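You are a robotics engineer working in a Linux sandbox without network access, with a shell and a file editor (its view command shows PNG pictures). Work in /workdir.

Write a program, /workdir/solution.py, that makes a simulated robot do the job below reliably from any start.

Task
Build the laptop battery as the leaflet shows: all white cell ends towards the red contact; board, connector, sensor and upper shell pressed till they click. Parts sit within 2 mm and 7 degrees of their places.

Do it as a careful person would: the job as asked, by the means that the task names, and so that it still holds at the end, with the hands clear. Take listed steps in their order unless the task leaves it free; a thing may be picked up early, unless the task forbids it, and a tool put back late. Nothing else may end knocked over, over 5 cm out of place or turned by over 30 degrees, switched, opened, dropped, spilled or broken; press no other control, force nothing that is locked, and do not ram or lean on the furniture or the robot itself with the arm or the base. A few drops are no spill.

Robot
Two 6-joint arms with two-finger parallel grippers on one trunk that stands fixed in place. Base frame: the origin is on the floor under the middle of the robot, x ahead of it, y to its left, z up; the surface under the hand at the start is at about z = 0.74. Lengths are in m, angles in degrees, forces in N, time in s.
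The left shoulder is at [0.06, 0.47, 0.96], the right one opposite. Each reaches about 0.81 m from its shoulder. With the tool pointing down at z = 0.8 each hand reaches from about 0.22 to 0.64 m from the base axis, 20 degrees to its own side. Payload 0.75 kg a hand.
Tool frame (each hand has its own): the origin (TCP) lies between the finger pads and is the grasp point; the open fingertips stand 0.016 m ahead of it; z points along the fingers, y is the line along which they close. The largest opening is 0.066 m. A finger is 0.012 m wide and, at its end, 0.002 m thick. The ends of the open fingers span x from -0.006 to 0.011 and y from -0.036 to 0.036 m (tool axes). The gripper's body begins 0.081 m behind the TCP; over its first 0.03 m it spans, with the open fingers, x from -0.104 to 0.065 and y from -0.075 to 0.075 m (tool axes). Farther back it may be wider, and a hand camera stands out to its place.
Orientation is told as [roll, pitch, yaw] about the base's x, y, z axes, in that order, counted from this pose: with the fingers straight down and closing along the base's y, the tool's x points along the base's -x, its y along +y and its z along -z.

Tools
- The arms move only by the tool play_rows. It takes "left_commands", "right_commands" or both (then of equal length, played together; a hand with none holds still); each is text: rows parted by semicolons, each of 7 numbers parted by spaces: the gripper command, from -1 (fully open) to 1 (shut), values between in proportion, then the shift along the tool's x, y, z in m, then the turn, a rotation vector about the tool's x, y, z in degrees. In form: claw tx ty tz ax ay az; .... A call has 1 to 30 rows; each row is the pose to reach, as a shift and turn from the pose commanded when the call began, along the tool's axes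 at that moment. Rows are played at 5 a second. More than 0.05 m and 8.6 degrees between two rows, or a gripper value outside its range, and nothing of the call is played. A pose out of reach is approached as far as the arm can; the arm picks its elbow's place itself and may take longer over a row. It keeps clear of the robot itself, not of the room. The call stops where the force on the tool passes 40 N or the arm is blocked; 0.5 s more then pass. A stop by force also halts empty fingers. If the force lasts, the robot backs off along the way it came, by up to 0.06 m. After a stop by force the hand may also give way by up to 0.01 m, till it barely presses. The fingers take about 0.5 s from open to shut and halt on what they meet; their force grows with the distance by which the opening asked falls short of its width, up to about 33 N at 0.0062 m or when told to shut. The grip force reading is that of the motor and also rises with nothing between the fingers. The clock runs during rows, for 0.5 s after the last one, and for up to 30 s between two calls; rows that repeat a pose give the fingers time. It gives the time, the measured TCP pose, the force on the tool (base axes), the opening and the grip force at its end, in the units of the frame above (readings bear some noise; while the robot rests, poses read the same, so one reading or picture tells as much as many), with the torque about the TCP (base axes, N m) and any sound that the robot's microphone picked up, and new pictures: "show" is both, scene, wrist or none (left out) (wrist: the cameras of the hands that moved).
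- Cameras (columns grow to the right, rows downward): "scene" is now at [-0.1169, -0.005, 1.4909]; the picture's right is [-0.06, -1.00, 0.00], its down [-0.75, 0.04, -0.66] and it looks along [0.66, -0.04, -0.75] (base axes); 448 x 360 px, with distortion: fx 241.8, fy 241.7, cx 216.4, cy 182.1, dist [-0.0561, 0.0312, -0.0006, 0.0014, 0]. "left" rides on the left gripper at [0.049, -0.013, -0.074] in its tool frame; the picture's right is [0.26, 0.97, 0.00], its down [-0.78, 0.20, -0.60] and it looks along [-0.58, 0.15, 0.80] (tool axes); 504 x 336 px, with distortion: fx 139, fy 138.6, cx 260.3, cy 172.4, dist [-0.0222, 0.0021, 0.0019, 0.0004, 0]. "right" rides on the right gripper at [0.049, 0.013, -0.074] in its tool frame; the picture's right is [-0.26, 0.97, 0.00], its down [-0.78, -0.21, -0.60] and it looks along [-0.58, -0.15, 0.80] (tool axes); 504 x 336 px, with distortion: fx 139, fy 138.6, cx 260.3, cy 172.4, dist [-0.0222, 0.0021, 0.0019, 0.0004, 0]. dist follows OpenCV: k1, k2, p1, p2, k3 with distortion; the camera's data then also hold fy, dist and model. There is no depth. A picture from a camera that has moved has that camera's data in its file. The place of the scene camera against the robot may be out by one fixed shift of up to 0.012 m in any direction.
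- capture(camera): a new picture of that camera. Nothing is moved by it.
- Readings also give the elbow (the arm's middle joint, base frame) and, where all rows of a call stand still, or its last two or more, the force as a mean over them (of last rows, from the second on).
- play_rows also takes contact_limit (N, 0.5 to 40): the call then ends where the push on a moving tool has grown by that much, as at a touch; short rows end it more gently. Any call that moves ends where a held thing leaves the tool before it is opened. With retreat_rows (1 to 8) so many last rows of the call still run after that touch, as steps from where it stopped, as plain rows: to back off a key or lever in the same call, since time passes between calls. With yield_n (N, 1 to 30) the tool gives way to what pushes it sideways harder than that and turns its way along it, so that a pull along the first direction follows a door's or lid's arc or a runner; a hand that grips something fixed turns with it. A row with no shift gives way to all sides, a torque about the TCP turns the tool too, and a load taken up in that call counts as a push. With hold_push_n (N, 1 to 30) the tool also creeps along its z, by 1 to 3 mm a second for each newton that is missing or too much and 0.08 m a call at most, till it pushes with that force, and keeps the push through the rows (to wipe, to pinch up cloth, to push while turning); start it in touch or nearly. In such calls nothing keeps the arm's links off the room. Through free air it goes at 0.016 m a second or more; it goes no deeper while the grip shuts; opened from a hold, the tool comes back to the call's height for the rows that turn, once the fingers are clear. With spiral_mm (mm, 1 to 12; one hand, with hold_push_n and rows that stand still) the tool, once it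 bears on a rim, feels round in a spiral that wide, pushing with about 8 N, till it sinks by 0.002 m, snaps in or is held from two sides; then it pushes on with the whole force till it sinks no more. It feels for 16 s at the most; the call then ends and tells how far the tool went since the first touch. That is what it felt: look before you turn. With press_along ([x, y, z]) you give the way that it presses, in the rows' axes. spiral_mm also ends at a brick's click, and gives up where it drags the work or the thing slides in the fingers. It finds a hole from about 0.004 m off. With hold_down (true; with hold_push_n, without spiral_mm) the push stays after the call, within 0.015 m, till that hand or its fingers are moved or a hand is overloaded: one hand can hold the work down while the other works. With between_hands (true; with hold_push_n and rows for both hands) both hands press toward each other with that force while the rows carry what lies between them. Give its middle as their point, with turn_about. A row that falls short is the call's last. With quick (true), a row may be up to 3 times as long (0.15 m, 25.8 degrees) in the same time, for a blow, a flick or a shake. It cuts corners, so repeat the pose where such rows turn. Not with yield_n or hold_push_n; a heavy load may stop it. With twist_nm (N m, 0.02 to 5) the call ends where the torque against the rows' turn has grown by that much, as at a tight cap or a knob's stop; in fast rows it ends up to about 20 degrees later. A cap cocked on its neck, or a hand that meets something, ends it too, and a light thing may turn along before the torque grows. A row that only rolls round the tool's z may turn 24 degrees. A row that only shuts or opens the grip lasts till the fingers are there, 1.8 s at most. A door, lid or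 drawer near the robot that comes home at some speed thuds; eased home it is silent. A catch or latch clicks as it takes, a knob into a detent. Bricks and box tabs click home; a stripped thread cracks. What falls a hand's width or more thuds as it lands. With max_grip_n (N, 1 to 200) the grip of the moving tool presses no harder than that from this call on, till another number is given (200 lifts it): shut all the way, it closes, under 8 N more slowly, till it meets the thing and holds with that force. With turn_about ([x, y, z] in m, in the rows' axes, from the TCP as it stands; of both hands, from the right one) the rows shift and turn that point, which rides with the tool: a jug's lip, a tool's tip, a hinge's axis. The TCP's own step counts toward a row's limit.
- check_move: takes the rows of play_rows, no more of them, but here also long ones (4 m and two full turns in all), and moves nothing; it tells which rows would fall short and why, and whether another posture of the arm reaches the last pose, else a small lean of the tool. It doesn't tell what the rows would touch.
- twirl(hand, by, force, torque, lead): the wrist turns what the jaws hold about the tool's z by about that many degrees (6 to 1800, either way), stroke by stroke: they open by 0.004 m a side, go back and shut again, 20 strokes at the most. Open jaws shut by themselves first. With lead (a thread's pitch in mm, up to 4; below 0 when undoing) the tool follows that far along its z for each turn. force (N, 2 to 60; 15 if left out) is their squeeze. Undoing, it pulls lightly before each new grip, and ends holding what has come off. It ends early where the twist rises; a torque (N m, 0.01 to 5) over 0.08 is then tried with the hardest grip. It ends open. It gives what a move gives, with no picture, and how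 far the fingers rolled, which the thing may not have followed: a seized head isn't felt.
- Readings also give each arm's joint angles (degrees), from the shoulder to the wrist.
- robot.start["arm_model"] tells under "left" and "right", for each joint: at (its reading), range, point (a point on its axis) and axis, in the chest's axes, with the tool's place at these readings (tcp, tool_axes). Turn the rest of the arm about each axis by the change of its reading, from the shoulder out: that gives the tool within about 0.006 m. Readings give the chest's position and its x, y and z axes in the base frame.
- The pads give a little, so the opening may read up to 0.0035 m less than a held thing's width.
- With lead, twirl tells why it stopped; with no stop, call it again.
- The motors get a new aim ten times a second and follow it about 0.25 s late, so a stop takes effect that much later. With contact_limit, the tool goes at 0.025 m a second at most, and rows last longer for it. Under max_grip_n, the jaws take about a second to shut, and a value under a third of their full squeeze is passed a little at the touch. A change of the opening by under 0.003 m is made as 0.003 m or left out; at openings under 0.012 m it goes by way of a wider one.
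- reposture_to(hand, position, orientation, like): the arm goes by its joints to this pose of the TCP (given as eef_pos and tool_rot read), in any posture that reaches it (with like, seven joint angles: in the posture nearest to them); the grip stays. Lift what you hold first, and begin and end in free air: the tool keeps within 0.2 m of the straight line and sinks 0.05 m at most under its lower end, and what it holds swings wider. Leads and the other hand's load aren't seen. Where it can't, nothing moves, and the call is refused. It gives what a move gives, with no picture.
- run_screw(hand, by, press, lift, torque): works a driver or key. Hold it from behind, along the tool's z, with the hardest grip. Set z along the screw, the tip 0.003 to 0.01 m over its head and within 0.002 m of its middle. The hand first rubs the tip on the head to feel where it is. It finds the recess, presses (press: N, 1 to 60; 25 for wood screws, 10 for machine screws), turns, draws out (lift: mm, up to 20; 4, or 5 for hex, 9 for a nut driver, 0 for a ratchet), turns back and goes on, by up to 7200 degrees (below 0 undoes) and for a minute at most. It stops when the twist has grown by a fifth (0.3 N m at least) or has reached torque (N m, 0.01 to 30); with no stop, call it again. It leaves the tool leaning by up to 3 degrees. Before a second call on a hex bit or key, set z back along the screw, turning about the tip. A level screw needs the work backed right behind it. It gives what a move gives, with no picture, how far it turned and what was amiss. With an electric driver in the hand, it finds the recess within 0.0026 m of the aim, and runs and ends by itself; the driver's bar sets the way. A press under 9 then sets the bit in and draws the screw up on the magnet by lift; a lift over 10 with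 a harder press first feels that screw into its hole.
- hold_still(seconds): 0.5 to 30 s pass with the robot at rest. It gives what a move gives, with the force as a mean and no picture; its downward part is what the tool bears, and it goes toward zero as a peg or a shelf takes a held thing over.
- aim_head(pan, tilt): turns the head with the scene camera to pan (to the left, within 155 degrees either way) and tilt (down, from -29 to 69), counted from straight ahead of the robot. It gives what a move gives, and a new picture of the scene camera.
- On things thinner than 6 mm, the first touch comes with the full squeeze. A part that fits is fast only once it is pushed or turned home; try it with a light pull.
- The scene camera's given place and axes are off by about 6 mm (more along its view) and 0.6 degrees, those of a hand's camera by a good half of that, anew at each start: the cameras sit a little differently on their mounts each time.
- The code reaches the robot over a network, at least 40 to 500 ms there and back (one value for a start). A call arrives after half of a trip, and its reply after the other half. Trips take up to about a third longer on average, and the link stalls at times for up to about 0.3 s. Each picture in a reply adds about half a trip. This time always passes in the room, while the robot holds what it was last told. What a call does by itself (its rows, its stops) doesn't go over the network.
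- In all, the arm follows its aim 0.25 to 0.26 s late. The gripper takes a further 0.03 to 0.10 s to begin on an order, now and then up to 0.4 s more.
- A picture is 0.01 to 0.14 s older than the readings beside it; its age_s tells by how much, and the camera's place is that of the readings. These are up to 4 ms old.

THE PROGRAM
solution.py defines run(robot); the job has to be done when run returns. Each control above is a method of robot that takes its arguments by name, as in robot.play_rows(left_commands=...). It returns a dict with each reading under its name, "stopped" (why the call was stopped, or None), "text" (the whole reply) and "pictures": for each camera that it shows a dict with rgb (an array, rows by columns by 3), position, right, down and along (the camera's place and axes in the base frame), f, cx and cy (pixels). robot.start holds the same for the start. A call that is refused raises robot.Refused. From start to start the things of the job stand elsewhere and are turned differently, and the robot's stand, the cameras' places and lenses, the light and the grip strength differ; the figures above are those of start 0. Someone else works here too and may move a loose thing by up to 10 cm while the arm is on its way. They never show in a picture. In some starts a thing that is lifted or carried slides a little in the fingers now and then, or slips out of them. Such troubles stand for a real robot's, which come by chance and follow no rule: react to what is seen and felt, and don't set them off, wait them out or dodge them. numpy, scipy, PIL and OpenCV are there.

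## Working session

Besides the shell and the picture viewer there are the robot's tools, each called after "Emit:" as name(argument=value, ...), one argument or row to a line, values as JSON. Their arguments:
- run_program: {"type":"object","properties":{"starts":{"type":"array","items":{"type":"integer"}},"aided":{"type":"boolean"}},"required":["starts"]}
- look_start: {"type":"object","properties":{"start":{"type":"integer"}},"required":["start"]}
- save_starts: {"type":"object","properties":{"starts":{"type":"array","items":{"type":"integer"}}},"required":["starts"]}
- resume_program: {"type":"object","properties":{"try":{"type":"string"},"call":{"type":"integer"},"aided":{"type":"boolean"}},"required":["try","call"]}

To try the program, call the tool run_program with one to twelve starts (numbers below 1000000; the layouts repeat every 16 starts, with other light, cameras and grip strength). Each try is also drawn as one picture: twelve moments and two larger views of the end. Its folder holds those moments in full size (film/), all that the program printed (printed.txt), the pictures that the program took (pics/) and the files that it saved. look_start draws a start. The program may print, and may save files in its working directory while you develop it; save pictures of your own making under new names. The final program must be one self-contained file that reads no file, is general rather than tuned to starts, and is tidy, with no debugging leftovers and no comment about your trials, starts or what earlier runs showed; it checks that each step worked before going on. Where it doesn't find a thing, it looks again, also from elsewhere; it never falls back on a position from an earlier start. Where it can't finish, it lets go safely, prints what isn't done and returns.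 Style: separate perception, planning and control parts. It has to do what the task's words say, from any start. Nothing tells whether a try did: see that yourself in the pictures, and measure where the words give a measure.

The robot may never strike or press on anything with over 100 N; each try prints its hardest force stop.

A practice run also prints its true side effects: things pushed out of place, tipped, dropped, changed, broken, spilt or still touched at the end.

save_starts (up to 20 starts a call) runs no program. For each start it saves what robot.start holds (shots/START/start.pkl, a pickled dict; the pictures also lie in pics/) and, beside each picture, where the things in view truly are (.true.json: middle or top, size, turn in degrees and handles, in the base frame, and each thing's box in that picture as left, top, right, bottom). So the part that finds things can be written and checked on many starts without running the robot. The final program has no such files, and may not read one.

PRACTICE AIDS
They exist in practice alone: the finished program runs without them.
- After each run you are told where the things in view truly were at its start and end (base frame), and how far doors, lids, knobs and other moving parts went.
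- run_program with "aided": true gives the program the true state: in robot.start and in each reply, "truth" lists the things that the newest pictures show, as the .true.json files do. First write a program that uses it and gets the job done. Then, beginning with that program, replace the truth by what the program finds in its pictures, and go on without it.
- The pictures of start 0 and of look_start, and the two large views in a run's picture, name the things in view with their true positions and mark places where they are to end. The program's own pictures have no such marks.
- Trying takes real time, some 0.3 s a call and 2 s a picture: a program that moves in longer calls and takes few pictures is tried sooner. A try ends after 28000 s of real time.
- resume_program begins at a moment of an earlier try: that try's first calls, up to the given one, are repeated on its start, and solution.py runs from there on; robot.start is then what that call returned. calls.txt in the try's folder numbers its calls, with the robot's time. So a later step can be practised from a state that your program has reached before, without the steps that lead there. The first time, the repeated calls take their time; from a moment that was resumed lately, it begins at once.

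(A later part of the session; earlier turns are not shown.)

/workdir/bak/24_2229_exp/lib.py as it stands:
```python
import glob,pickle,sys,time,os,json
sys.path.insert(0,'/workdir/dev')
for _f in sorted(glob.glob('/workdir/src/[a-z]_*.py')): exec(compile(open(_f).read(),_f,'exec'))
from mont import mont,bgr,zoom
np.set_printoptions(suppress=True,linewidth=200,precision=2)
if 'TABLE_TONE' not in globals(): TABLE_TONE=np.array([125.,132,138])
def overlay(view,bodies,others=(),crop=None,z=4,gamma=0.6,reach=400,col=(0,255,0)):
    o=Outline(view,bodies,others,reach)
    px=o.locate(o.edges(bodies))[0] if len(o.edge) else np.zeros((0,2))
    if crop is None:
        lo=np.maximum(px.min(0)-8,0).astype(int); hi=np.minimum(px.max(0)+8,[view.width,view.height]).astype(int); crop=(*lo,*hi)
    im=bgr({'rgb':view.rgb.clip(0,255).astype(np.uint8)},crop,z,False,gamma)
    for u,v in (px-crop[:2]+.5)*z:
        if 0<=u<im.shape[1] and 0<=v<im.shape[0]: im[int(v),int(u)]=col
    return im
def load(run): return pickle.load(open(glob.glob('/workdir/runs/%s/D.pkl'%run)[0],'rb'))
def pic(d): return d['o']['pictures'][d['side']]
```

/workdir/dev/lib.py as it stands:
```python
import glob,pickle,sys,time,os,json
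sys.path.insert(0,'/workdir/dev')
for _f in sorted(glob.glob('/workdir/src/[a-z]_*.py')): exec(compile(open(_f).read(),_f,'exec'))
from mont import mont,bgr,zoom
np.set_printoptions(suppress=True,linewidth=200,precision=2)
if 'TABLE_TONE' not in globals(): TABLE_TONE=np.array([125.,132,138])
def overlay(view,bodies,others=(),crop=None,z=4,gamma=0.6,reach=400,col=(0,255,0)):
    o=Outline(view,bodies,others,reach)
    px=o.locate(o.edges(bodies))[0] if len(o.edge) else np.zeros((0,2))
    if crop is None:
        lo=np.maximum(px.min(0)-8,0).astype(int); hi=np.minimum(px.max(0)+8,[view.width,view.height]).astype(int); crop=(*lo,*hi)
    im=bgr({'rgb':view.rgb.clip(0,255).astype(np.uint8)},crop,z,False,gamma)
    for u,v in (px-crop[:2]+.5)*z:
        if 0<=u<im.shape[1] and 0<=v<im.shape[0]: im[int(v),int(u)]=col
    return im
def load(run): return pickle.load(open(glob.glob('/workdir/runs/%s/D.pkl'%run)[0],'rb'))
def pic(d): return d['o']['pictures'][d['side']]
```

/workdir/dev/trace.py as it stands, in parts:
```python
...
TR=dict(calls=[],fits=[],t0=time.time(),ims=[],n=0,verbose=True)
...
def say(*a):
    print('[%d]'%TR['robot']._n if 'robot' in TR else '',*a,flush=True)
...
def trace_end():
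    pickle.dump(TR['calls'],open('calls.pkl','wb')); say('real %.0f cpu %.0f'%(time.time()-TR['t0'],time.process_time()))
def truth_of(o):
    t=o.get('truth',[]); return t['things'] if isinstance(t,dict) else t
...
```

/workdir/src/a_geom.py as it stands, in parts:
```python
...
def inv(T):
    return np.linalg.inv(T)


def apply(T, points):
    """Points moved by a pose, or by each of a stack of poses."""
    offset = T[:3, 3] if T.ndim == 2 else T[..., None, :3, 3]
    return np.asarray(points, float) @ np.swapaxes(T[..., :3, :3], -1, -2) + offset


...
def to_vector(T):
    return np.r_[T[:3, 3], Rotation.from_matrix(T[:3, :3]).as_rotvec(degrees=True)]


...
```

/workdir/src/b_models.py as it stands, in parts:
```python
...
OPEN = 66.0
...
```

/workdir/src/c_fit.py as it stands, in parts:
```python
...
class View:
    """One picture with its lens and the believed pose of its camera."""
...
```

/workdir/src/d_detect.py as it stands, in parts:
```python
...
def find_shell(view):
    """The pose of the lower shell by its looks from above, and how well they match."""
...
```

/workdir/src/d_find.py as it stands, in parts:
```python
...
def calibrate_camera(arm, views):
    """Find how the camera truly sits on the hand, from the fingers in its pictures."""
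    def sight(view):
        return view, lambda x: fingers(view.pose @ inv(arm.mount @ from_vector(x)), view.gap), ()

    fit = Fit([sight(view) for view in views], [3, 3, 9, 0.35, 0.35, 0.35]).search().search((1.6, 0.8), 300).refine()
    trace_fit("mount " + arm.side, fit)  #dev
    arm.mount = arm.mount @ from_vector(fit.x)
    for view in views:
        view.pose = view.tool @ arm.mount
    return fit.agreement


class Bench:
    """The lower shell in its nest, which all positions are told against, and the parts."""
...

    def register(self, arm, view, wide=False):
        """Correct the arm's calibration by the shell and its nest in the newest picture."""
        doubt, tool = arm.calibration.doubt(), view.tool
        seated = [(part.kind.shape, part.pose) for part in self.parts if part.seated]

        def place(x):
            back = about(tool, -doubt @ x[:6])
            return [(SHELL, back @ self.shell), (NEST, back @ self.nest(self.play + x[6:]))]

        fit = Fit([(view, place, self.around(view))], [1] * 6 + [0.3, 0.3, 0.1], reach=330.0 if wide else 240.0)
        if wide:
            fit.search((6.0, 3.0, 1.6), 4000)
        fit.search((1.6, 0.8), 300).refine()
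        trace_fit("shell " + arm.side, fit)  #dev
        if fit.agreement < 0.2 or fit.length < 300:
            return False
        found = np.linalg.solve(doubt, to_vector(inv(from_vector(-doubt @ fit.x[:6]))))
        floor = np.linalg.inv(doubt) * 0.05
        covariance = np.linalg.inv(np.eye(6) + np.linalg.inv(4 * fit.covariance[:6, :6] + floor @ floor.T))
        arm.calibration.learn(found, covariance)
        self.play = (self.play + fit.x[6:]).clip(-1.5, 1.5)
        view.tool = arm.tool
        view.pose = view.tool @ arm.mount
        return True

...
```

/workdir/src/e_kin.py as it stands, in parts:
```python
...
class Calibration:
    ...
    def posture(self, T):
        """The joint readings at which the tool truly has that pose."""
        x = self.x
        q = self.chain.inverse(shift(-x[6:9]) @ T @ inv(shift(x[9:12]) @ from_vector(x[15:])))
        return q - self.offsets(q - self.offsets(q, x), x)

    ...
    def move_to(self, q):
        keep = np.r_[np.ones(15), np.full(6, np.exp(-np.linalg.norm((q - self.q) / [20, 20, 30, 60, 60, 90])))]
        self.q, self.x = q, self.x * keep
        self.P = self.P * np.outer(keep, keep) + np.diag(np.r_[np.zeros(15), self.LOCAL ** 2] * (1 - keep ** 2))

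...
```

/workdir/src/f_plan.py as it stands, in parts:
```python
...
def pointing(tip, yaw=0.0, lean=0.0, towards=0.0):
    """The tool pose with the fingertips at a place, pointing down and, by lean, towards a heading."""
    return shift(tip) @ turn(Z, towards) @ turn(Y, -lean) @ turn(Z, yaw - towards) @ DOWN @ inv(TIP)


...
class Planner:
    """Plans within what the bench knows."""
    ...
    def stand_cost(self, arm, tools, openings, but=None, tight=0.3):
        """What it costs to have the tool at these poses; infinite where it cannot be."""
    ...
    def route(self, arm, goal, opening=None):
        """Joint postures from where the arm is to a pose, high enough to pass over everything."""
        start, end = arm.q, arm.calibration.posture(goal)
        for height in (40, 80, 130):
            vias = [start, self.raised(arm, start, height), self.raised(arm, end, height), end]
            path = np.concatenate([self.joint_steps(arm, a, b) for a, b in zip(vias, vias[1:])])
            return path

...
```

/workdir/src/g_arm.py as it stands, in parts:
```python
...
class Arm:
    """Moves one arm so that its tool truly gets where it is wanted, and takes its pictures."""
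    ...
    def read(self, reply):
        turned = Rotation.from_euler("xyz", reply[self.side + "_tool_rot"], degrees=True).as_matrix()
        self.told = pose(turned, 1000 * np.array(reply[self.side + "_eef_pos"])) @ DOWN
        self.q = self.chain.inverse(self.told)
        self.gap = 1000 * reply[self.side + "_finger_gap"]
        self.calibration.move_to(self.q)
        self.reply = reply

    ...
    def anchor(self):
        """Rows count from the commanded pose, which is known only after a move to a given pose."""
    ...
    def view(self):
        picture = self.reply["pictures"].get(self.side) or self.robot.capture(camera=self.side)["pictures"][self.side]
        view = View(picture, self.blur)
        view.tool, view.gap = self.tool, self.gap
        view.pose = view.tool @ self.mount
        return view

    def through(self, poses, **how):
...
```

View /workdir/v/a.png

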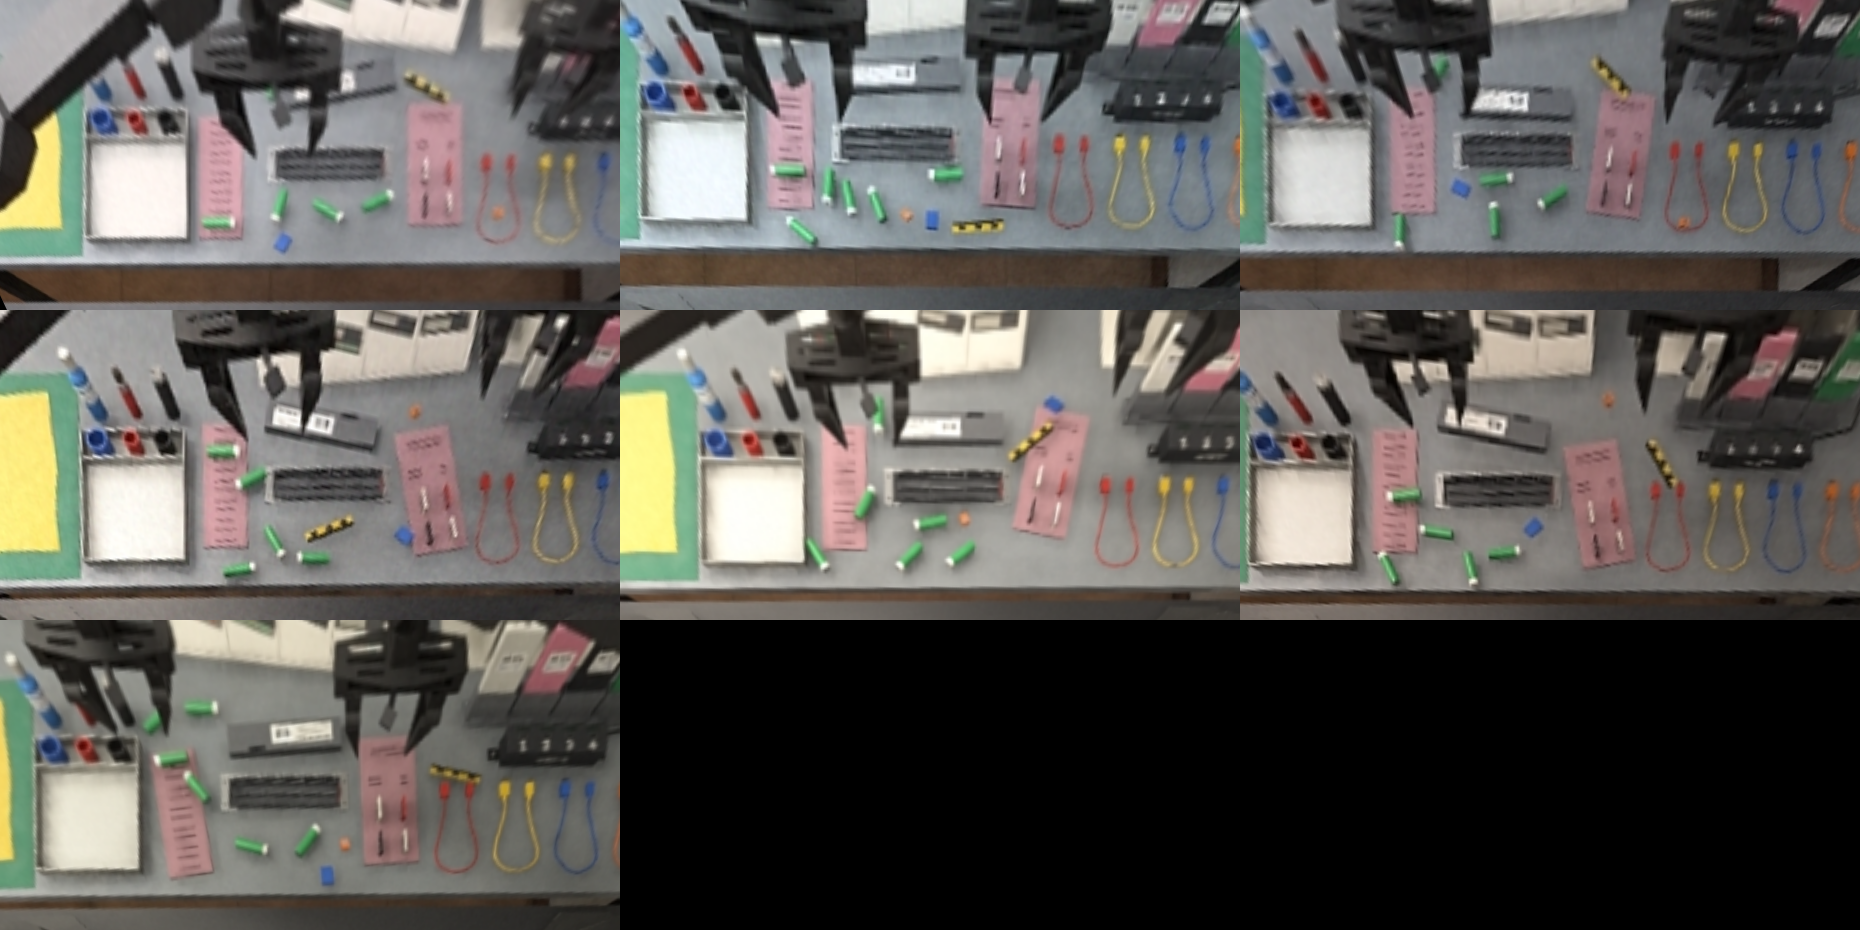

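```bash
cd /workdir; cat > dev/t.py <<'E'
from lib import *
for s in range(16):
    seen={}
    for f in sorted(glob.glob('shots/%d/pics/*.true.json'%s)):
        for t in json.load(open(f))['things']: seen[(t['name'],tuple(t.get('centre',t.get('top',[]))))]=t
    out=[]
    for k,t in seen.items():
        z=round(k[1][2]*1000); n=k[0]
        if n=='battery cell' and (z not in(749,) or t['tilt']!=90): out.append('cell z%d t%s'%(z,t['tilt']))
        if n in('control board','connector','heat sensor') and (z>743 or t['tilt']!=90): out.append('%s z%d t%s'%(n[-6:],z,t['tilt']))
    print(s,len(seen),out)
print([t for k,t in seen.items() if 'conn' in k[0] or 'cell' in k[0]][:3])
E
dev/py dev/t.py
```

```text
0 16 ['cell z749 t0', 'cell z749 t0', 'cell z755 t0', 'cell z749 t0', 'cell z749 t0', 'cell z752 t9', ' board z749 t93']
1 16 ['cell z749 t0', 'cell z755 t0', 'cell z749 t0', 'cell z749 t0', 'cell z749 t0', 'cell z749 t0', ' board z749 t93']
2 16 ['cell z749 t0', 'cell z749 t0', 'cell z749 t0', 'cell z749 t0', 'cell z749 t0', 'cell z749 t84', ' board z743 t93']
3 16 ['cell z749 t0', 'cell z749 t0', 'cell z749 t0', 'cell z749 t0', 'cell z749 t0', 'cell z749 t180', ' board z743 t93']
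4 16 ['cell z749 t0', 'cell z749 t0', 'cell z749 t0', 'cell z749 t3', 'cell z749 t0', 'cell z749 t0', ' board z743 t93', 'sensor z749 t90']
5 16 ['cell z749 t0', 'cell z749 t0', 'cell z749 t0', 'cell z755 t0', 'cell z749 t0', 'cell z749 t180', ' board z743 t93', 'nector z748 t88']
6 16 ['cell z749 t0', 'cell z749 t0', 'cell z755 t0', 'cell z749 t137', 'cell z749 t0', 'cell z749 t0', ' board z743 t93']
7 16 ['cell z749 t0', 'cell z749 t0', 'cell z755 t0', 'cell z749 t0', 'cell z752 t6', 'cell z749 t0', ' board z743 t93']
8 16 ['cell z755 t0', 'cell z749 t0', 'cell z749 t143', 'cell z754 t9', 'cell z749 t0', 'cell z749 t0', ' board z743 t93']
9 16 ['cell z755 t0', 'cell z749 t0', 'cell z749 t0', 'cell z749 t0', 'cell z749 t0', 'cell z749 t0', ' board z743 t93']
10 16 ['cell z749 t0', 'cell z755 t0', 'cell z749 t0', 'cell z749 t0', 'cell z749 t0', 'cell z749 t0', ' board z743 t93']
11 16 ['cell z749 t0', 'cell z752 t7', 'cell z749 t0', 'cell z749 t0', 'cell z749 t0', 'cell z749 t0', ' board z747 t89']
12 16 ['cell z749 t0', 'cell z749 t0', 'cell z749 t0', 'cell z749 t0', 'cell z755 t0', 'cell z755 t2', ' board z743 t93', 'nector z747 t82']
13 16 ['cell z749 t147', 'cell z755 t0', 'cell z749 t0', 'cell z749 t0', 'cell z749 t0', 'cell z749 t0', ' board z749 t97', 'nector z748 t101']
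14 16 ['cell z755 t6', 'cell z749 t0', 'cell z749 t0', 'cell z749 t0', 'cell z749 t0', 'cell z749 t0', ' board z743 t93']
15 16 ['cell z749 t0', 'cell z749 t0', 'cell z749 t0', 'cell z749 t0', 'cell z755 t0', 'cell z755 t0', ' board z746 t71']
[{'name': 'battery cell', 'centre': [0.613, 0.223, 0.749], 'size': [0.065, 0.018, 0.018], 'yaw': -93.0, 'tilt': 0, 'foot_top_z': [0.74, 0.758], 'box': [183, 116, 199, 122]}, {'name': 'battery cell', 'centre': [0.348, 0.014, 0.749], 'size': [0.065, 0.018, 0.018], 'yaw': -37.0, 'tilt': 0, 'foot_top_z': [0.74, 0.758], 'box': [227, 168, 242, 183]}, {'name': 'battery cell', 'centre': [0.593, 0.313, 0.749], 'size': [0.065, 0.018, 0.018], 'yaw': -45.0, 'tilt': 0, 'foot_top_z': [0.74, 0.758], 'box': [161, 118, 177, 125]}]
```

```bash
cd /workdir; python3 - <<'E'
import re
s=open('src/g_arm.py').read()
s=s.replace('''        view.tool, view.gap = self.tool, self.gap
        view.pose = view.tool @ self.mount
        return view
''','''        view.arm, view.q, view.gap = self, self.q, self.gap
        return self.place(view)

    def place(self, view):
        """Give one of this arm's pictures its pose, by what is now known of the arm."""
        self.calibration.move_to(view.q)
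        view.tool = self.calibration.tool(view.q)
        view.pose = view.tool @ self.mount
        return view
''')
open('src/g_arm.py','w').write(s)
s=open('src/d_find.py').read()
s=s.replace('''    for view in views:
        view.pose = view.tool @ arm.mount
    return fit.agreement''','''    return fit.agreement''')
s=s.replace('''    def register(self, arm, view, wide=False):
        """Correct the arm's calibration by the shell and its nest in the newest picture."""
        doubt, tool = arm.calibration.doubt(), view.tool
        seated = [(part.kind.shape, part.pose) for part in self.parts if part.seated]
''','''    def register(self, view, wide=False):
        """Correct an arm's calibration by the shell and its nest in one of its pictures."""
        arm = view.arm
        tool, doubt = arm.place(view).tool, arm.calibration.doubt()
''')
s=s.replace('''        view.tool = arm.tool
        view.pose = view.tool @ arm.mount
        return True''','''        arm.place(view)
        return True''')
open('src/d_find.py','w').write(s)
E
cat > dev/e6.py <<'E'
def parked(arm): return pointing([300,380*arm.sign,1010],-30*arm.sign)
def travel(P,arm,goal,**how): return arm.run(P.route(arm,goal),**how)
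def sights(P,arm):
    chance, centre = np.random.default_rng(0), P.bench.shell[:3, 3]
    tools = np.array([pointing(centre + (x, arm.sign * y, z), *angles) for x, y, z, *angles in
                      chance.uniform((-90, 0, 55, -180, 0, -180), (30, 170, 90, 180, 30, 180), (2000, 6))])
    tools = tools[np.isfinite(P.stand_cost(arm, tools, OPEN))]
    seen = apply(inv(tools) @ P.bench.shell, [(x, y, 10) for x in (-25, 25) for y in np.linspace(-110, 110, 12)])
    seen = ((abs(seen[..., 0] - 57) < 53) & (abs(seen[..., 1]) < 130)).sum(1)
    tools = tools[seen >= np.percentile(seen, 70)]
    q = arm.calibration.posture(tools) * [2, 2, 1, 2, 2, 0.6]
    chosen = [abs(q[:, 3:] - [0, 140, 0]).sum(1).argmin()]
    for _ in range(4):
        chosen.append(np.linalg.norm(q[:, None] - q[chosen], axis=2).min(1).argmax())
    return tools[sorted(chosen, key=lambda k: q[k, 5])]
def run(robot):
    TR['robot']=robot; D=dict(views=[])
    B=Bench(); arms=[Arm(robot,'left'),Arm(robot,'right')]; P=Planner(B,arms)
    for a in arms: a.anchor(); travel(P,a,parked(a))
    r=robot.capture(camera='scene'); D['scene']=r['pictures']['scene']; D['truth']=truth_of(r)
    sc,B.shell=find_shell(View(D['scene'])); say('shell',sc,to_vector(B.shell)); D['shell']=B.shell
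    for a in arms:
        views=[]
        for x,y in ((320,400),(480,400),(470,170),(320,90)):
            views.append(travel(P,a,pointing([x,y*a.sign,950]),show=True)); views[-1].pic=a.reply['pictures'][a.side]
        near=[]
        for k,T in enumerate(sights(P,a)):
            a.opening=(66,66,36,66,36)[k]; near.append(travel(P,a,T,show=True)); near[-1].pic=a.reply['pictures'][a.side]
        a.opening=66; travel(P,a,parked(a))
        calibrate_camera(a,near[:4])
        for k,v in enumerate(near): B.register(v,wide=k<3)
        say('calib',a.side,a.calibration.x[:15])
        for v in views+near:
            a.place(v); D['views'].append(dict(pic=v.pic,side=a.side,q=v.q,gap=v.gap,tool=v.tool,pose=v.pose))
        D[a.side]=dict(x=a.calibration.x,P=a.calibration.P,mount=a.mount)
    pickle.dump(D,open('D.pkl','wb')); trace_end()
E
dev/build dev/e6.py
```

```text
(no output)
```

Emit:
run_program(
  starts=[16,17,18,19,20,21,22,23,24,25,26,27],
  aided=true,
)

```text
start 16: the program ran to its end; ended at 98 s after 30 calls; force stops 0; side effects: none; picture: runs/012_start16/film.png
truly, at the start (base frame, m): minus contact middle [0.356, -0.234, 0.755], turned -92.0 degrees; bridge contact middle [0.354, -0.282, 0.755], turned -92.0 degrees; bridge contact middle [0.422, -0.237, 0.755], turned -92.0 degrees; plus contact middle [0.42, -0.285, 0.755], turned -92.0 degrees; battery cell middle [0.295, 0.164, 0.749], turned -115.0 degrees; battery cell middle [0.345, -0.05, 0.749], turned 151.0 degrees; battery cell middle [0.45, 0.186, 0.755], turned 93.0 degrees; battery cell middle [0.659, 0.077, 0.749], turned -94.0 degrees; battery cell middle [0.324, 0.027, 0.749], turned 70.0 degrees; battery cell middle [0.614, 0.176, 0.752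], turned -45.0 degrees; control board middle [0.363, -0.311, 0.749], turned -174.0 degrees; connector middle [0.298, -0.125, 0.743], turned -122.0 degrees; heat sensor middle [0.658, -0.179, 0.743], turned 39.0 degrees; upper battery shell middle [0.581, -0.06, 0.747], turned -84.0 degrees; contact rest middle [0.447, -0.262, 0.745], turned -92.0 degrees; wide red plug middle [0.45, -0.36, 0.744], turned -90.0 degrees
truly, at the end (base frame, m): minus contact middle [0.356, -0.234, 0.755], turned -92.0 degrees; bridge contact middle [0.354, -0.282, 0.755], turned -92.0 degrees; bridge contact middle [0.422, -0.237, 0.755], turned -92.0 degrees; plus contact middle [0.42, -0.285, 0.755], turned -92.0 degrees; battery cell middle [0.295, 0.164, 0.749], turned -115.0 degrees; battery cell middle [0.345, -0.05, 0.749], turned 151.0 degrees; battery cell middle [0.45, 0.186, 0.755], turned 93.0 degrees; battery cell middle [0.659, 0.077, 0.749], turned -94.0 degrees; battery cell middle [0.324, 0.027, 0.749], turned 70.0 degrees; battery cell middle [0.614, 0.176, 0.752], turned -45.0 degrees; control board middle [0.363, -0.311, 0.749], turned -174.0 degrees; connector middle [0.298, -0.125, 0.743], turned -122.0 degrees; upper battery shell middle [0.581, -0.06, 0.747], turned -84.0 degrees; red lead middle [0.352, -0.385, 0.742]; white tray middle [0.418, 0.35, 0.757], turned -90.0 degrees; yellow lead middle [0.352, -0.505, 0.742]
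[6] shell 0.8634731769561768 [444. -41. 740.   0.   0.   0.]
[18]  fit 0 mount left agr 0.62 len 4003 [-0.85  1.77  1.36  0.46  0.02 -0.24]
[18]  fit 1 shell left agr 0.48 len 1653 [-0.18  0.04  0.19  0.44 -1.39 -1.39  0.19  0.55 -0.01]
[18]  fit 2 shell left agr 0.39 len 2253 [-0.16 -0.13 -0.44  0.78 -0.29 -0.62 -0.01 -0.08  0.06]
[18]  fit 3 shell left agr 0.35 len 4022 [ 0.3  -0.27  0.27  0.98 -1.69 -0.55 -0.15 -0.02 -0.03]
[18]  fit 4 shell left agr 0.39 len 2220 [-0.2   0.03  0.73  0.07 -0.22  0.74  0.18  0.29 -0.02]
[18]  fit 5 shell left agr 0.35 len 1804 [-0.25  0.33  0.94  0.67 -0.91  0.55  0.23 -0.05  0.04]
[18] calib left [-0.5   0.07 -0.12  1.48  2.1  -3.32  2.97 -2.23 -1.4   0.3   0.03  0.06 -0.09  0.02 -0.23]
[31]  fit 6 mount right agr 0.63 len 3746 [-0.39 -1.51 -2.79  0.25  0.03  0.07]
[31]  fit 7 shell right agr 0.42 len 2916 [-0.44  0.22  0.21 -0.6   0.46 -0.83 -0.09 -0.42 -0.09]
[31]  fit 8 shell right agr 0.38 len 3187 [ 0.09 -0.58 -0.44 -0.53 -0.19  0.23 -0.3   0.07 -0.01]
[31]  fit 9 shell right agr 0.31 len 4172 [-0.05  0.54  0.03  0.7  -1.41  0.42  0.11  0.   -0.  ]
[31]  fit 10 shell right agr 0.34 len 2394 [ 0.16 -0.48  0.65 -0.52 -0.5  -0.3   0.08  0.06  0.08]
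[31]  fit 11 shell right agr 0.43 len 2380 [-0.7  -0.55 -1.06 -0.54 -0.95 -0.55 -0.16 -0.12 -0.01]
[31] calib right [ 1.03  0.05 -0.02 -2.51  0.29 -1.56 -1.45 -2.04 -0.47  0.13 -0.14  0.07 -0.12 -0.02 -0.08]
[31] real 184 cpu 11

start 17: the program ran to its end; ended at 98 s after 32 calls; force stops 0; side effects: none; picture: runs/012_start17/film.png
truly, at the start (base frame, m): minus contact middle [0.383, -0.114, 0.755], turned -97.0 degrees; bridge contact middle [0.378, -0.162, 0.755], turned -97.0 degrees; bridge contact middle [0.449, -0.122, 0.755], turned -97.0 degrees; plus contact middle [0.443, -0.169, 0.755], turned -97.0 degrees; battery cell middle [0.362, 0.009, 0.749], turned -24.0 degrees; battery cell middle [0.348, 0.262, 0.755], turned -88.0 degrees; battery cell middle [0.652, 0.174, 0.749], turned -104.0 degrees; battery cell middle [0.342, 0.123, 0.749], turned 15.0 degrees; battery cell middle [0.28, 0.186, 0.749], turned -87.0 degrees; battery cell middle [0.3, 0.281, 0.749], turned 85.0 degrees; control board middle [0.592, -0.121, 0.749], turned -30.0 degrees; connector middle [0.3, -0.188, 0.743], turned -46.0 degrees; heat sensor middle [0.283, 0.004, 0.743], turned -120.0 degrees; upper battery shell middle [0.563, 0.052, 0.747], turned -93.0 degrees; cell rest middle [0.449, 0.256, 0.745], turned -89.0 degrees; lower battery shell middle [0.448, 0.06, 0.746], turned -90.0 degrees
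truly, at the end (base frame, m): minus contact middle [0.383, -0.114, 0.755], turned -97.0 degrees; bridge contact middle [0.378, -0.162, 0.755], turned -97.0 degrees; bridge contact middle [0.449, -0.122, 0.755], turned -97.0 degrees; plus contact middle [0.443, -0.169, 0.755], turned -97.0 degrees; battery cell middle [0.362, 0.009, 0.749], turned -24.0 degrees; battery cell middle [0.348, 0.262, 0.755], turned -88.0 degrees; battery cell middle [0.652, 0.174, 0.749], turned -104.0 degrees; battery cell middle [0.342, 0.123, 0.749], turned 15.0 degrees; battery cell middle [0.28, 0.186, 0.749], turned -87.0 degrees; battery cell middle [0.3, 0.281, 0.749], turned 85.0 degrees; control board middle [0.592, -0.121, 0.749], turned -30.0 degrees; connector middle [0.3, -0.188, 0.743], turned -46.0 degrees; heat sensor middle [0.283, 0.004, 0.743], turned -120.0 degrees; upper battery shell middle [0.563, 0.052, 0.747], turned -93.0 degrees; yellow lead middle [0.352, -0.405, 0.742]; red lead middle [0.352, -0.285, 0.742]
[6] shell 0.8995550870895386 [438.  55. 740.   0.   0.   0.]
[19]  fit 0 mount left agr 0.56 len 3659 [-2.69  1.64 -3.17  0.39  0.21  0.04]
[19]  fit 1 shell left agr 0.40 len 3019 [ 0.61  0.76 -0.46  0.63  0.22 -0.48  0.1   0.06 -0.01]
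[19]  fit 2 shell left agr 0.34 len 2658 [ 1.21 -0.24  0.03  0.83  0.83  0.46  0.09  0.35  0.  ]
[19]  fit 3 shell left agr 0.34 len 3731 [-0.36 -0.32 -0.64  1.74 -0.22 -0.36 -0.09  0.2  -0.01]
[19]  fit 4 shell left agr 0.37 len 2024 [-0.53 -0.24 -0.23 -0.11 -0.34  0.48  0.13  0.33 -0.02]
[19]  fit 5 shell left agr 0.32 len 1973 [ 0.74 -0.13 -0.   -0.2  -0.62  0.41  0.13 -0.32  0.04]
[19] calib left [  0.36  -0.2   -0.07  -2.16  -1.6    1.93 -13.86  -1.04  -0.75   0.22   0.22  -0.21  -0.14  -0.1    0.01]
[33]  fit 6 mount right agr 0.64 len 3661 [-1.36  2.59 -2.69  0.08 -0.18  0.05]
[33]  fit 7 shell right agr 0.39 len 3211 [-0.58 -0.48 -1.05  0.27  1.29  0.57 -0.2  -0.24 -0.  ]
[33]  fit 8 shell right agr 0.43 len 3571 [ 0.58 -0.32 -0.33  0.56 -1.11  0.14 -0.15 -0.29  0.02]
[33]  fit 9 shell right agr 0.41 len 3069 [ 0.67  0.35 -0.07 -0.01 -0.45  0.18 -0.01  0.11 -0.02]
[33]  fit 10 shell right agr 0.47 len 2435 [-0.33 -0.01  0.03 -0.05 -0.3  -0.24  0.05  0.01  0.01]
[33]  fit 11 shell right agr 0.49 len 2597 [-0.38  0.04  0.41 -0.42 -0.74  0.05  0.09 -0.03 -0.01]
[33] calib right [  0.51  -0.04  -0.12  -0.43  -2.17   2.11 -16.01  -6.12  -0.22  -0.03  -0.02   0.18  -0.09  -0.05  -0.19]
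[33] real 172 cpu 12

start 18: the program ran to its end; ended at 101 s after 32 calls; force stops 0; side effects: none; picture: runs/012_start18/film.png
truly, at the start (base frame, m): minus contact middle [0.328, -0.295, 0.755], turned -89.0 degrees; bridge contact middle [0.329, -0.343, 0.755], turned -89.0 degrees; bridge contact middle [0.394, -0.294, 0.755], turned -89.0 degrees; plus contact middle [0.395, -0.342, 0.755], turned -89.0 degrees; battery cell middle [0.394, 0.054, 0.749], turned 179.0 degrees; battery cell middle [0.282, 0.135, 0.749], turned -77.0 degrees; battery cell middle [0.361, -0.065, 0.749], turned -135.0 degrees; battery cell middle [0.628, -0.053, 0.749], turned -88.0 degrees; battery cell middle [0.34, -0.167, 0.749], turned 152.0 degrees; battery cell middle [0.666, 0.144, 0.749], turned 115.0 degrees; control board middle [0.528, -0.418, 0.743], turned 120.0 degrees; connector middle [0.631, -0.214, 0.743], turned -105.0 degrees; heat sensor middle [0.304, -0.048, 0.743], turned 49.0 degrees; upper battery shell middle [0.533, -0.071, 0.747], turned -86.0 degrees; wide red plug middle [0.45, -0.41, 0.744], turned -90.0 degrees; contact rest middle [0.421, -0.317, 0.745], turned -89.0 degrees
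truly, at the end (base frame, m): minus contact middle [0.328, -0.295, 0.755], turned -89.0 degrees; bridge contact middle [0.329, -0.343, 0.755], turned -89.0 degrees; bridge contact middle [0.394, -0.294, 0.755], turned -89.0 degrees; plus contact middle [0.395, -0.342, 0.755], turned -89.0 degrees; battery cell middle [0.394, 0.054, 0.749], turned 179.0 degrees; battery cell middle [0.282, 0.135, 0.749], turned -77.0 degrees; battery cell middle [0.361, -0.065, 0.749], turned -135.0 degrees; battery cell middle [0.628, -0.053, 0.749], turned -88.0 degrees; battery cell middle [0.34, -0.167, 0.749], turned 152.0 degrees; battery cell middle [0.666, 0.144, 0.749], turned 115.0 degrees; control board middle [0.528, -0.418, 0.743], turned 120.0 degrees; connector middle [0.631, -0.214, 0.743], turned -105.0 degrees; heat sensor middle [0.304, -0.048, 0.743], turned 49.0 degrees; upper battery shell middle [0.533, -0.071, 0.747], turned -86.0 degrees; red lead middle [0.352, -0.435, 0.742]; contact rest middle [0.421, -0.317, 0.745], turned -89.0 degrees
[6] shell 0.8630543947219849 [444. -92. 740.   0.   0.   0.]
[19]  fit 0 mount left agr 0.61 len 4053 [-0.12  2.57  1.98  0.21  0.11  0.09]
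[19]  fit 1 shell left agr 0.41 len 2509 [ 0.94 -0.11 -0.37  0.49 -1.11  0.26  0.08  0.22  0.05]
[19]  fit 2 shell left agr 0.46 len 2475 [-0.08  0.21  0.2  -0.59  0.34  0.06  0.06  0.01 -0.01]
[19]  fit 3 shell left agr 0.41 len 3890 [ 0.99  0.18  0.49  1.27  0.31 -0.26 -0.02 -0.1  -0.05]
[19]  fit 4 shell left agr 0.41 len 2234 [-1.2  -0.52  0.52 -0.12 -1.56  0.23  0.13  0.28 -0.01]
[19]  fit 5 shell left agr 0.41 len 2055 [ 0.31  0.63  0.56  0.91 -0.96 -0.3  -0.24 -0.34 -0.05]
[19] calib left [-1.46  0.16 -0.13  2.53 -0.46  0.46 -1.75 -1.27  0.16  0.4   0.17 -0.01  0.14  0.19 -0.38]
[33]  fit 6 mount right agr 0.63 len 3707 [-1.59 -4.48 -5.3   0.31 -0.22  0.14]
[33]  fit 7 shell right agr 0.39 len 3611 [-0.25  0.29  0.16 -0.25  0.59  0.03  0.04  0.04  0.08]
[33]  fit 8 shell right agr 0.43 len 3442 [ 0.21 -0.81 -0.31  0.26 -0.67  0.36 -0.19  0.07 -0.02]
[33]  fit 9 shell right agr 0.41 len 4195 [ 0.18 -0.1   0.4   0.2  -1.1   0.26  0.17 -0.09  0.03]
[33]  fit 10 shell right agr 0.36 len 2156 [ 0.04  0.45  0.4  -0.21 -0.46 -0.3   0.05  0.01  0.01]
[33]  fit 11 shell right agr 0.50 len 2440 [ 0.25 -0.8  -0.44 -0.77 -0.77 -0.4  -0.04 -0.04 -0.01]
[33] calib right [ 0.57  0.16 -0.04 -1.44 -0.99 -0.06 -6.43 -1.79 -0.1   0.31 -0.12  0.06 -0.03 -0.03  0.01]
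[33] real 148 cpu 12

start 19: the program ran to its end; ended at 96 s after 32 calls; force stops 0; side effects: none; picture: runs/012_start19/film.png
truly, at the start (base frame, m): minus contact middle [0.373, -0.139, 0.755], turned -83.0 degrees; bridge contact middle [0.379, -0.187, 0.755], turned -83.0 degrees; bridge contact middle [0.439, -0.131, 0.755], turned -83.0 degrees; plus contact middle [0.444, -0.179, 0.755], turned -83.0 degrees; battery cell middle [0.288, 0.158, 0.749], turned 178.0 degrees; battery cell middle [0.287, 0.2, 0.749], turned -171.0 degrees; battery cell middle [0.364, 0.16, 0.749], turned -99.0 degrees; battery cell middle [0.301, 0.098, 0.749], turned -38.0 degrees; battery cell middle [0.353, -0.004, 0.749], turned 69.0 degrees; battery cell middle [0.591, 0.201, 0.749], turned 49.0 degrees; control board middle [0.638, -0.129, 0.743], turned -87.0 degrees; connector middle [0.291, -0.022, 0.743], turned -45.0 degrees; heat sensor middle [0.311, -0.214, 0.743], turned -175.0 degrees; upper battery shell middle [0.578, 0.053, 0.747], turned -93.0 degrees; wide red plug middle [0.45, -0.26, 0.744], turned -90.0 degrees; red lead middle [0.352, -0.285, 0.742]
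truly, at the end (base frame, m): minus contact middle [0.373, -0.139, 0.755], turned -83.0 degrees; bridge contact middle [0.379, -0.187, 0.755], turned -83.0 degrees; bridge contact middle [0.439, -0.131, 0.755], turned -83.0 degrees; plus contact middle [0.444, -0.179, 0.755], turned -83.0 degrees; battery cell middle [0.288, 0.158, 0.749], turned 178.0 degrees; battery cell middle [0.287, 0.2, 0.749], turned -171.0 degrees; battery cell middle [0.364, 0.16, 0.749], turned -99.0 degrees; battery cell middle [0.301, 0.098, 0.749], turned -38.0 degrees; battery cell middle [0.353, -0.004, 0.749], turned 69.0 degrees; battery cell middle [0.591, 0.201, 0.749], turned 49.0 degrees; control board middle [0.638, -0.129, 0.743], turned -87.0 degrees; connector middle [0.291, -0.022, 0.743], turned -45.0 degrees; heat sensor middle [0.311, -0.214, 0.743], turned -175.0 degrees; upper battery shell middle [0.578, 0.053, 0.747], turned -93.0 degrees; yellow lead middle [0.352, -0.405, 0.742]; red lead middle [0.352, -0.285, 0.742]
[6] shell 0.8901053667068481 [441.  61. 740.   0.   0.   0.]
[19]  fit 0 mount left agr 0.55 len 4052 [-1.49  0.82  1.52  0.01  0.15 -0.09]
[19]  fit 1 shell left agr 0.43 len 2888 [-0.06  0.48 -0.22 -0.16 -0.08 -0.77 -0.09  0.07  0.11]
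[19]  fit 2 shell left agr 0.40 len 2705 [ 0.47 -0.77 -0.35  0.13 -0.94  0.21  0.2  -0.02 -0.07]
[19]  fit 3 shell left agr 0.43 len 3631 [-0.13 -0.01  0.44  1.21 -0.38 -0.31 -0.03  0.01 -0.01]
[19]  fit 4 shell left agr 0.43 len 2123 [-0.1   0.06 -0.21 -0.41 -0.81  0.25  0.01  0.13 -0.01]
[19]  fit 5 shell left agr 0.33 len 1773 [ 0.24  0.23 -0.15 -0.25 -1.16  0.37  0.14  0.05 -0.03]
[19] calib left [-0.17  0.17  0.14 -1.16  0.15 -1.61 -1.96  3.55  1.77  0.25  0.26 -0.34  0.08 -0.03 -0.06]
[33]  fit 6 mount right agr 0.62 len 3451 [ 0.04  3.37 -6.04  0.13 -0.3  -0.13]
[33]  fit 7 shell right agr 0.43 len 3279 [-0.34 -0.04 -0.12  0.47 -0.31 -0.64 -0.3   0.    0.05]
[33]  fit 8 shell right agr 0.36 len 3614 [-0.16 -0.32 -0.49 -0.25 -1.23  0.14 -0.28 -0.16  0.1 ]
[33]  fit 9 shell right agr 0.43 len 2348 [ 0.25 -0.05 -1.14  0.06 -0.65 -0.34 -0.17 -0.14  0.02]
[33]  fit 10 shell right agr 0.38 len 2736 [ 0.44  0.94 -0.54  0.84 -0.18  0.22  0.13  0.12 -0.  ]
[33]  fit 11 shell right agr 0.45 len 2557 [-0.21  0.67  0.65  0.37 -1.94  0.05  0.23 -0.   -0.02]
[33] calib right [ 0.33  0.02  0.09  1.04  0.66 -1.7   0.18 -2.38  1.43  0.18 -0.07 -0.76  0.06 -0.12 -0.18]
[33] real 184 cpu 11

start 20: the program ran to its end; ended at 101 s after 31 calls; force stops 0; side effects: none; picture: runs/012_start20/film.png
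truly, at the start (base frame, m): minus contact middle [0.382, -0.047, 0.755], turned -88.0 degrees; bridge contact middle [0.384, -0.095, 0.755], turned -88.0 degrees; bridge contact middle [0.448, -0.045, 0.755], turned -88.0 degrees; plus contact middle [0.45, -0.093, 0.755], turned -88.0 degrees; battery cell middle [0.61, 0.257, 0.749], turned 149.0 degrees; battery cell middle [0.278, 0.34, 0.749], turned 63.0 degrees; battery cell middle [0.358, 0.288, 0.749], turned -180.0 degrees; battery cell middle [0.595, 0.343, 0.749], turned 56.0 degrees; battery cell middle [0.583, 0.048, 0.749], turned -107.0 degrees; battery cell middle [0.605, 0.174, 0.749], turned 164.0 degrees; control board middle [0.501, -0.174, 0.743], turned 22.0 degrees; connector middle [0.396, 0.191, 0.743], turned -84.0 degrees; heat sensor middle [0.452, -0.016, 0.749], turned 162.0 degrees; upper battery shell middle [0.316, 0.14, 0.747], turned 78.0 degrees; cell rest middle [0.448, 0.37, 0.745], turned -90.0 degrees; lower battery shell middle [0.448, 0.16, 0.746], turned -90.0 degrees
truly, at the end (base frame, m): minus contact middle [0.382, -0.047, 0.755], turned -88.0 degrees; bridge contact middle [0.384, -0.095, 0.755], turned -88.0 degrees; bridge contact middle [0.448, -0.045, 0.755], turned -88.0 degrees; plus contact middle [0.45, -0.093, 0.755], turned -88.0 degrees; battery cell middle [0.61, 0.257, 0.749], turned 149.0 degrees; battery cell middle [0.278, 0.34, 0.749], turned 63.0 degrees; battery cell middle [0.358, 0.288, 0.749], turned -180.0 degrees; battery cell middle [0.595, 0.343, 0.749], turned 56.0 degrees; battery cell middle [0.583, 0.048, 0.749], turned -107.0 degrees; battery cell middle [0.605, 0.174, 0.749], turned 164.0 degrees; control board middle [0.501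, -0.174, 0.743], turned 22.0 degrees; connector middle [0.396, 0.191, 0.743], turned -84.0 degrees; heat sensor middle [0.452, -0.016, 0.749], turned 162.0 degrees; upper battery shell middle [0.316, 0.14, 0.747], turned 78.0 degrees; blue lead middle [0.352, -0.425, 0.742]; yellow lead middle [0.352, -0.305, 0.742]
[6] shell 0.8724163770675659 [438. 166. 740.   0.   0.   0.]
[19]  fit 0 mount left agr 0.60 len 3574 [-0.39  0.67 -4.72  0.02  0.51  0.01]
[19]  fit 1 shell left agr 0.40 len 3362 [-0.35  0.93 -0.39  0.31  0.05  0.46  0.09  0.2   0.04]
[19]  fit 2 shell left agr 0.33 len 2576 [ 1.53 -0.84  0.36  0.44  1.11  0.79  0.02  0.29 -0.06]
[19]  fit 3 shell left agr 0.30 len 3442 [ 0.14 -0.33 -0.19  1.4  -1.19 -0.31 -0.08 -0.15 -0.04]
[19]  fit 4 shell left agr 0.38 len 4137 [ 0.44  0.17  0.28  0.53 -0.87 -0.17 -0.04  0.04  0.03]
[19]  fit 5 shell left agr 0.35 len 1936 [-0.    0.45  0.09 -0.32 -0.94  0.49  0.15 -0.12 -0.02]
[19] calib left [ 0.48 -0.14 -0.38 -2.64  0.64  4.5  -8.69  9.53 -1.96  0.35  0.01  0.1  -0.1   0.02  0.13]
[32]  fit 6 mount right agr 0.57 len 3564 [ 2.17  3.67 -3.36  0.16 -0.28 -0.12]
[32]  fit 7 shell right agr 0.43 len 2561 [-0.26 -0.85 -0.54  0.04  0.38  1.26  0.12 -0.13  0.01]
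[32]  fit 8 shell right agr 0.46 len 3390 [ 0.66  0.07 -0.14  0.46 -1.27  0.3   0.08 -0.11 -0.01]
[32]  fit 9 shell right agr 0.33 len 3864 [-0.79  0.85  0.01  0.02 -0.05  0.54 -0.24  0.33 -0.01]
[32]  fit 10 shell right agr 0.46 len 2484 [ 0.41 -0.02 -1.25 -0.57  0.78 -0.07  0.16  0.12  0.05]
[32]  fit 11 shell right agr 0.40 len 2430 [ 0.11  0.15  0.17  0.09 -0.09  0.03 -0.14 -0.18  0.  ]
[32] calib right [ 0.33 -0.07 -0.16  1.08 -1.44  2.69 -9.87  1.25  0.38 -0.08 -0.16 -0.24 -0.25 -0.02  0.08]
[32] real 175 cpu 12

start 21: the program ran to its end; ended at 96 s after 31 calls; force stops 0; side effects: none; picture: runs/012_start21/film.png
truly, at the start (base frame, m): minus contact middle [0.361, -0.184, 0.755], turned -91.0 degrees; bridge contact middle [0.36, -0.232, 0.755], turned -91.0 degrees; bridge contact middle [0.427, -0.185, 0.755], turned -91.0 degrees; plus contact middle [0.426, -0.233, 0.755], turned -91.0 degrees; battery cell middle [0.462, 0.156, 0.749], turned 174.0 degrees; battery cell middle [0.303, 0.125, 0.749], turned -135.0 degrees; battery cell middle [0.638, 0.151, 0.749], turned -122.0 degrees; battery cell middle [0.468, 0.22, 0.755], turned -90.0 degrees; battery cell middle [0.324, 0.024, 0.749], turned 117.0 degrees; battery cell middle [0.658, 0.283, 0.749], turned 115.0 degrees; control board middle [0.344, -0.068, 0.743], turned 135.0 degrees; connector middle [0.322, -0.261, 0.748], turned 171.0 degrees; heat sensor middle [0.393, -0.142, 0.743], turned 67.0 degrees; upper battery shell middle [0.565, -0.016, 0.747], turned -74.0 degrees; cell rest middle [0.448, 0.22, 0.745], turned -90.0 degrees; lower battery shell middle [0.448, 0.01, 0.746], turned -90.0 degrees
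truly, at the end (base frame, m): minus contact middle [0.361, -0.184, 0.755], turned -91.0 degrees; bridge contact middle [0.36, -0.232, 0.755], turned -91.0 degrees; bridge contact middle [0.427, -0.185, 0.755], turned -91.0 degrees; plus contact middle [0.426, -0.233, 0.755], turned -91.0 degrees; battery cell middle [0.462, 0.156, 0.749], turned 174.0 degrees; battery cell middle [0.303, 0.125, 0.749], turned -135.0 degrees; battery cell middle [0.638, 0.151, 0.749], turned -122.0 degrees; battery cell middle [0.468, 0.22, 0.755], turned -90.0 degrees; battery cell middle [0.324, 0.024, 0.749], turned 117.0 degrees; battery cell middle [0.658, 0.283, 0.749], turned 115.0 degrees; control board middle [0.344, -0.068, 0.743], turned 135.0 degrees; connector middle [0.322, -0.261, 0.748], turned 171.0 degrees; heat sensor middle [0.393, -0.142, 0.743], turned 67.0 degrees; upper battery shell middle [0.565, -0.016, 0.747], turned -74.0 degrees; red lead middle [0.352, -0.335, 0.742]; yellow lead middle [0.352, -0.455, 0.742]
[6] shell 0.8524077534675598 [435.   7. 740.   0.   0.   0.]
[19]  fit 0 mount left agr 0.55 len 4060 [-1.34  3.87  2.7   0.33  0.15 -0.18]
[19]  fit 1 shell left agr 0.15 len 2625 [ 0.41  0.04  1.06  0.56 -2.04  0.6   0.06  0.04 -0.01]
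[19]  fit 2 shell left agr 0.45 len 2386 [ 1.82  0.69 -0.38  0.9  -2.05  0.61 -0.02  0.26  0.01]
[19]  fit 3 shell left agr 0.43 len 3840 [-0.11  0.02  0.21 -0.84 -0.48 -0.13  0.07  0.21 -0.02]
[19]  fit 4 shell left agr 0.48 len 2239 [ 0.43 -0.72  0.16  0.2  -0.07  0.45  0.09 -0.28 -0.02]
[19]  fit 5 shell left agr 0.50 len 977 [-0.08  0.05  0.28  0.45 -0.07  0.25  0.   -0.    0.  ]
[19] calib left [ -1.88   0.02   0.04   6.06  -1.12  -0.39 -17.3   -7.05  -2.05   0.25  -0.22   0.11   0.05  -0.07   0.11]
[32]  fit 6 mount right agr 0.60 len 4051 [-2.15  2.47  2.21  0.39  0.08 -0.25]
[32]  fit 7 shell right agr 0.47 len 2673 [-0.75 -0.71 -0.64  0.88  0.07 -0.63 -0.15 -0.08 -0.01]
[32]  fit 8 shell right agr 0.47 len 2817 [ 0.59  0.36  0.32 -0.22  0.46 -0.51  0.23 -0.05 -0.01]
[32]  fit 9 shell right agr 0.42 len 4011 [ 0.56 -0.36  0.22 -0.01 -1.72  0.07 -0.13  0.08  0.13]
[32]  fit 10 shell right agr 0.41 len 2642 [ 0.02  0.3  -0.21 -0.2  -0.53  0.26 -0.15 -0.   -0.03]
[32]  fit 11 shell right agr 0.42 len 2958 [ 0.14 -0.58  0.03 -0.15 -1.38  0.38  0.17 -0.02  0.04]
[32] calib right [ -0.21   0.06   0.03   2.08  -0.72  -1.9  -11.84  -7.19   0.8    0.17  -0.14  -0.41   0.17  -0.04  -0.03]
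[32] real 176 cpu 12

start 22: the program ran to its end; ended at 107 s after 32 calls; force stops 0; side effects: none; picture: runs/012_start22/film.png
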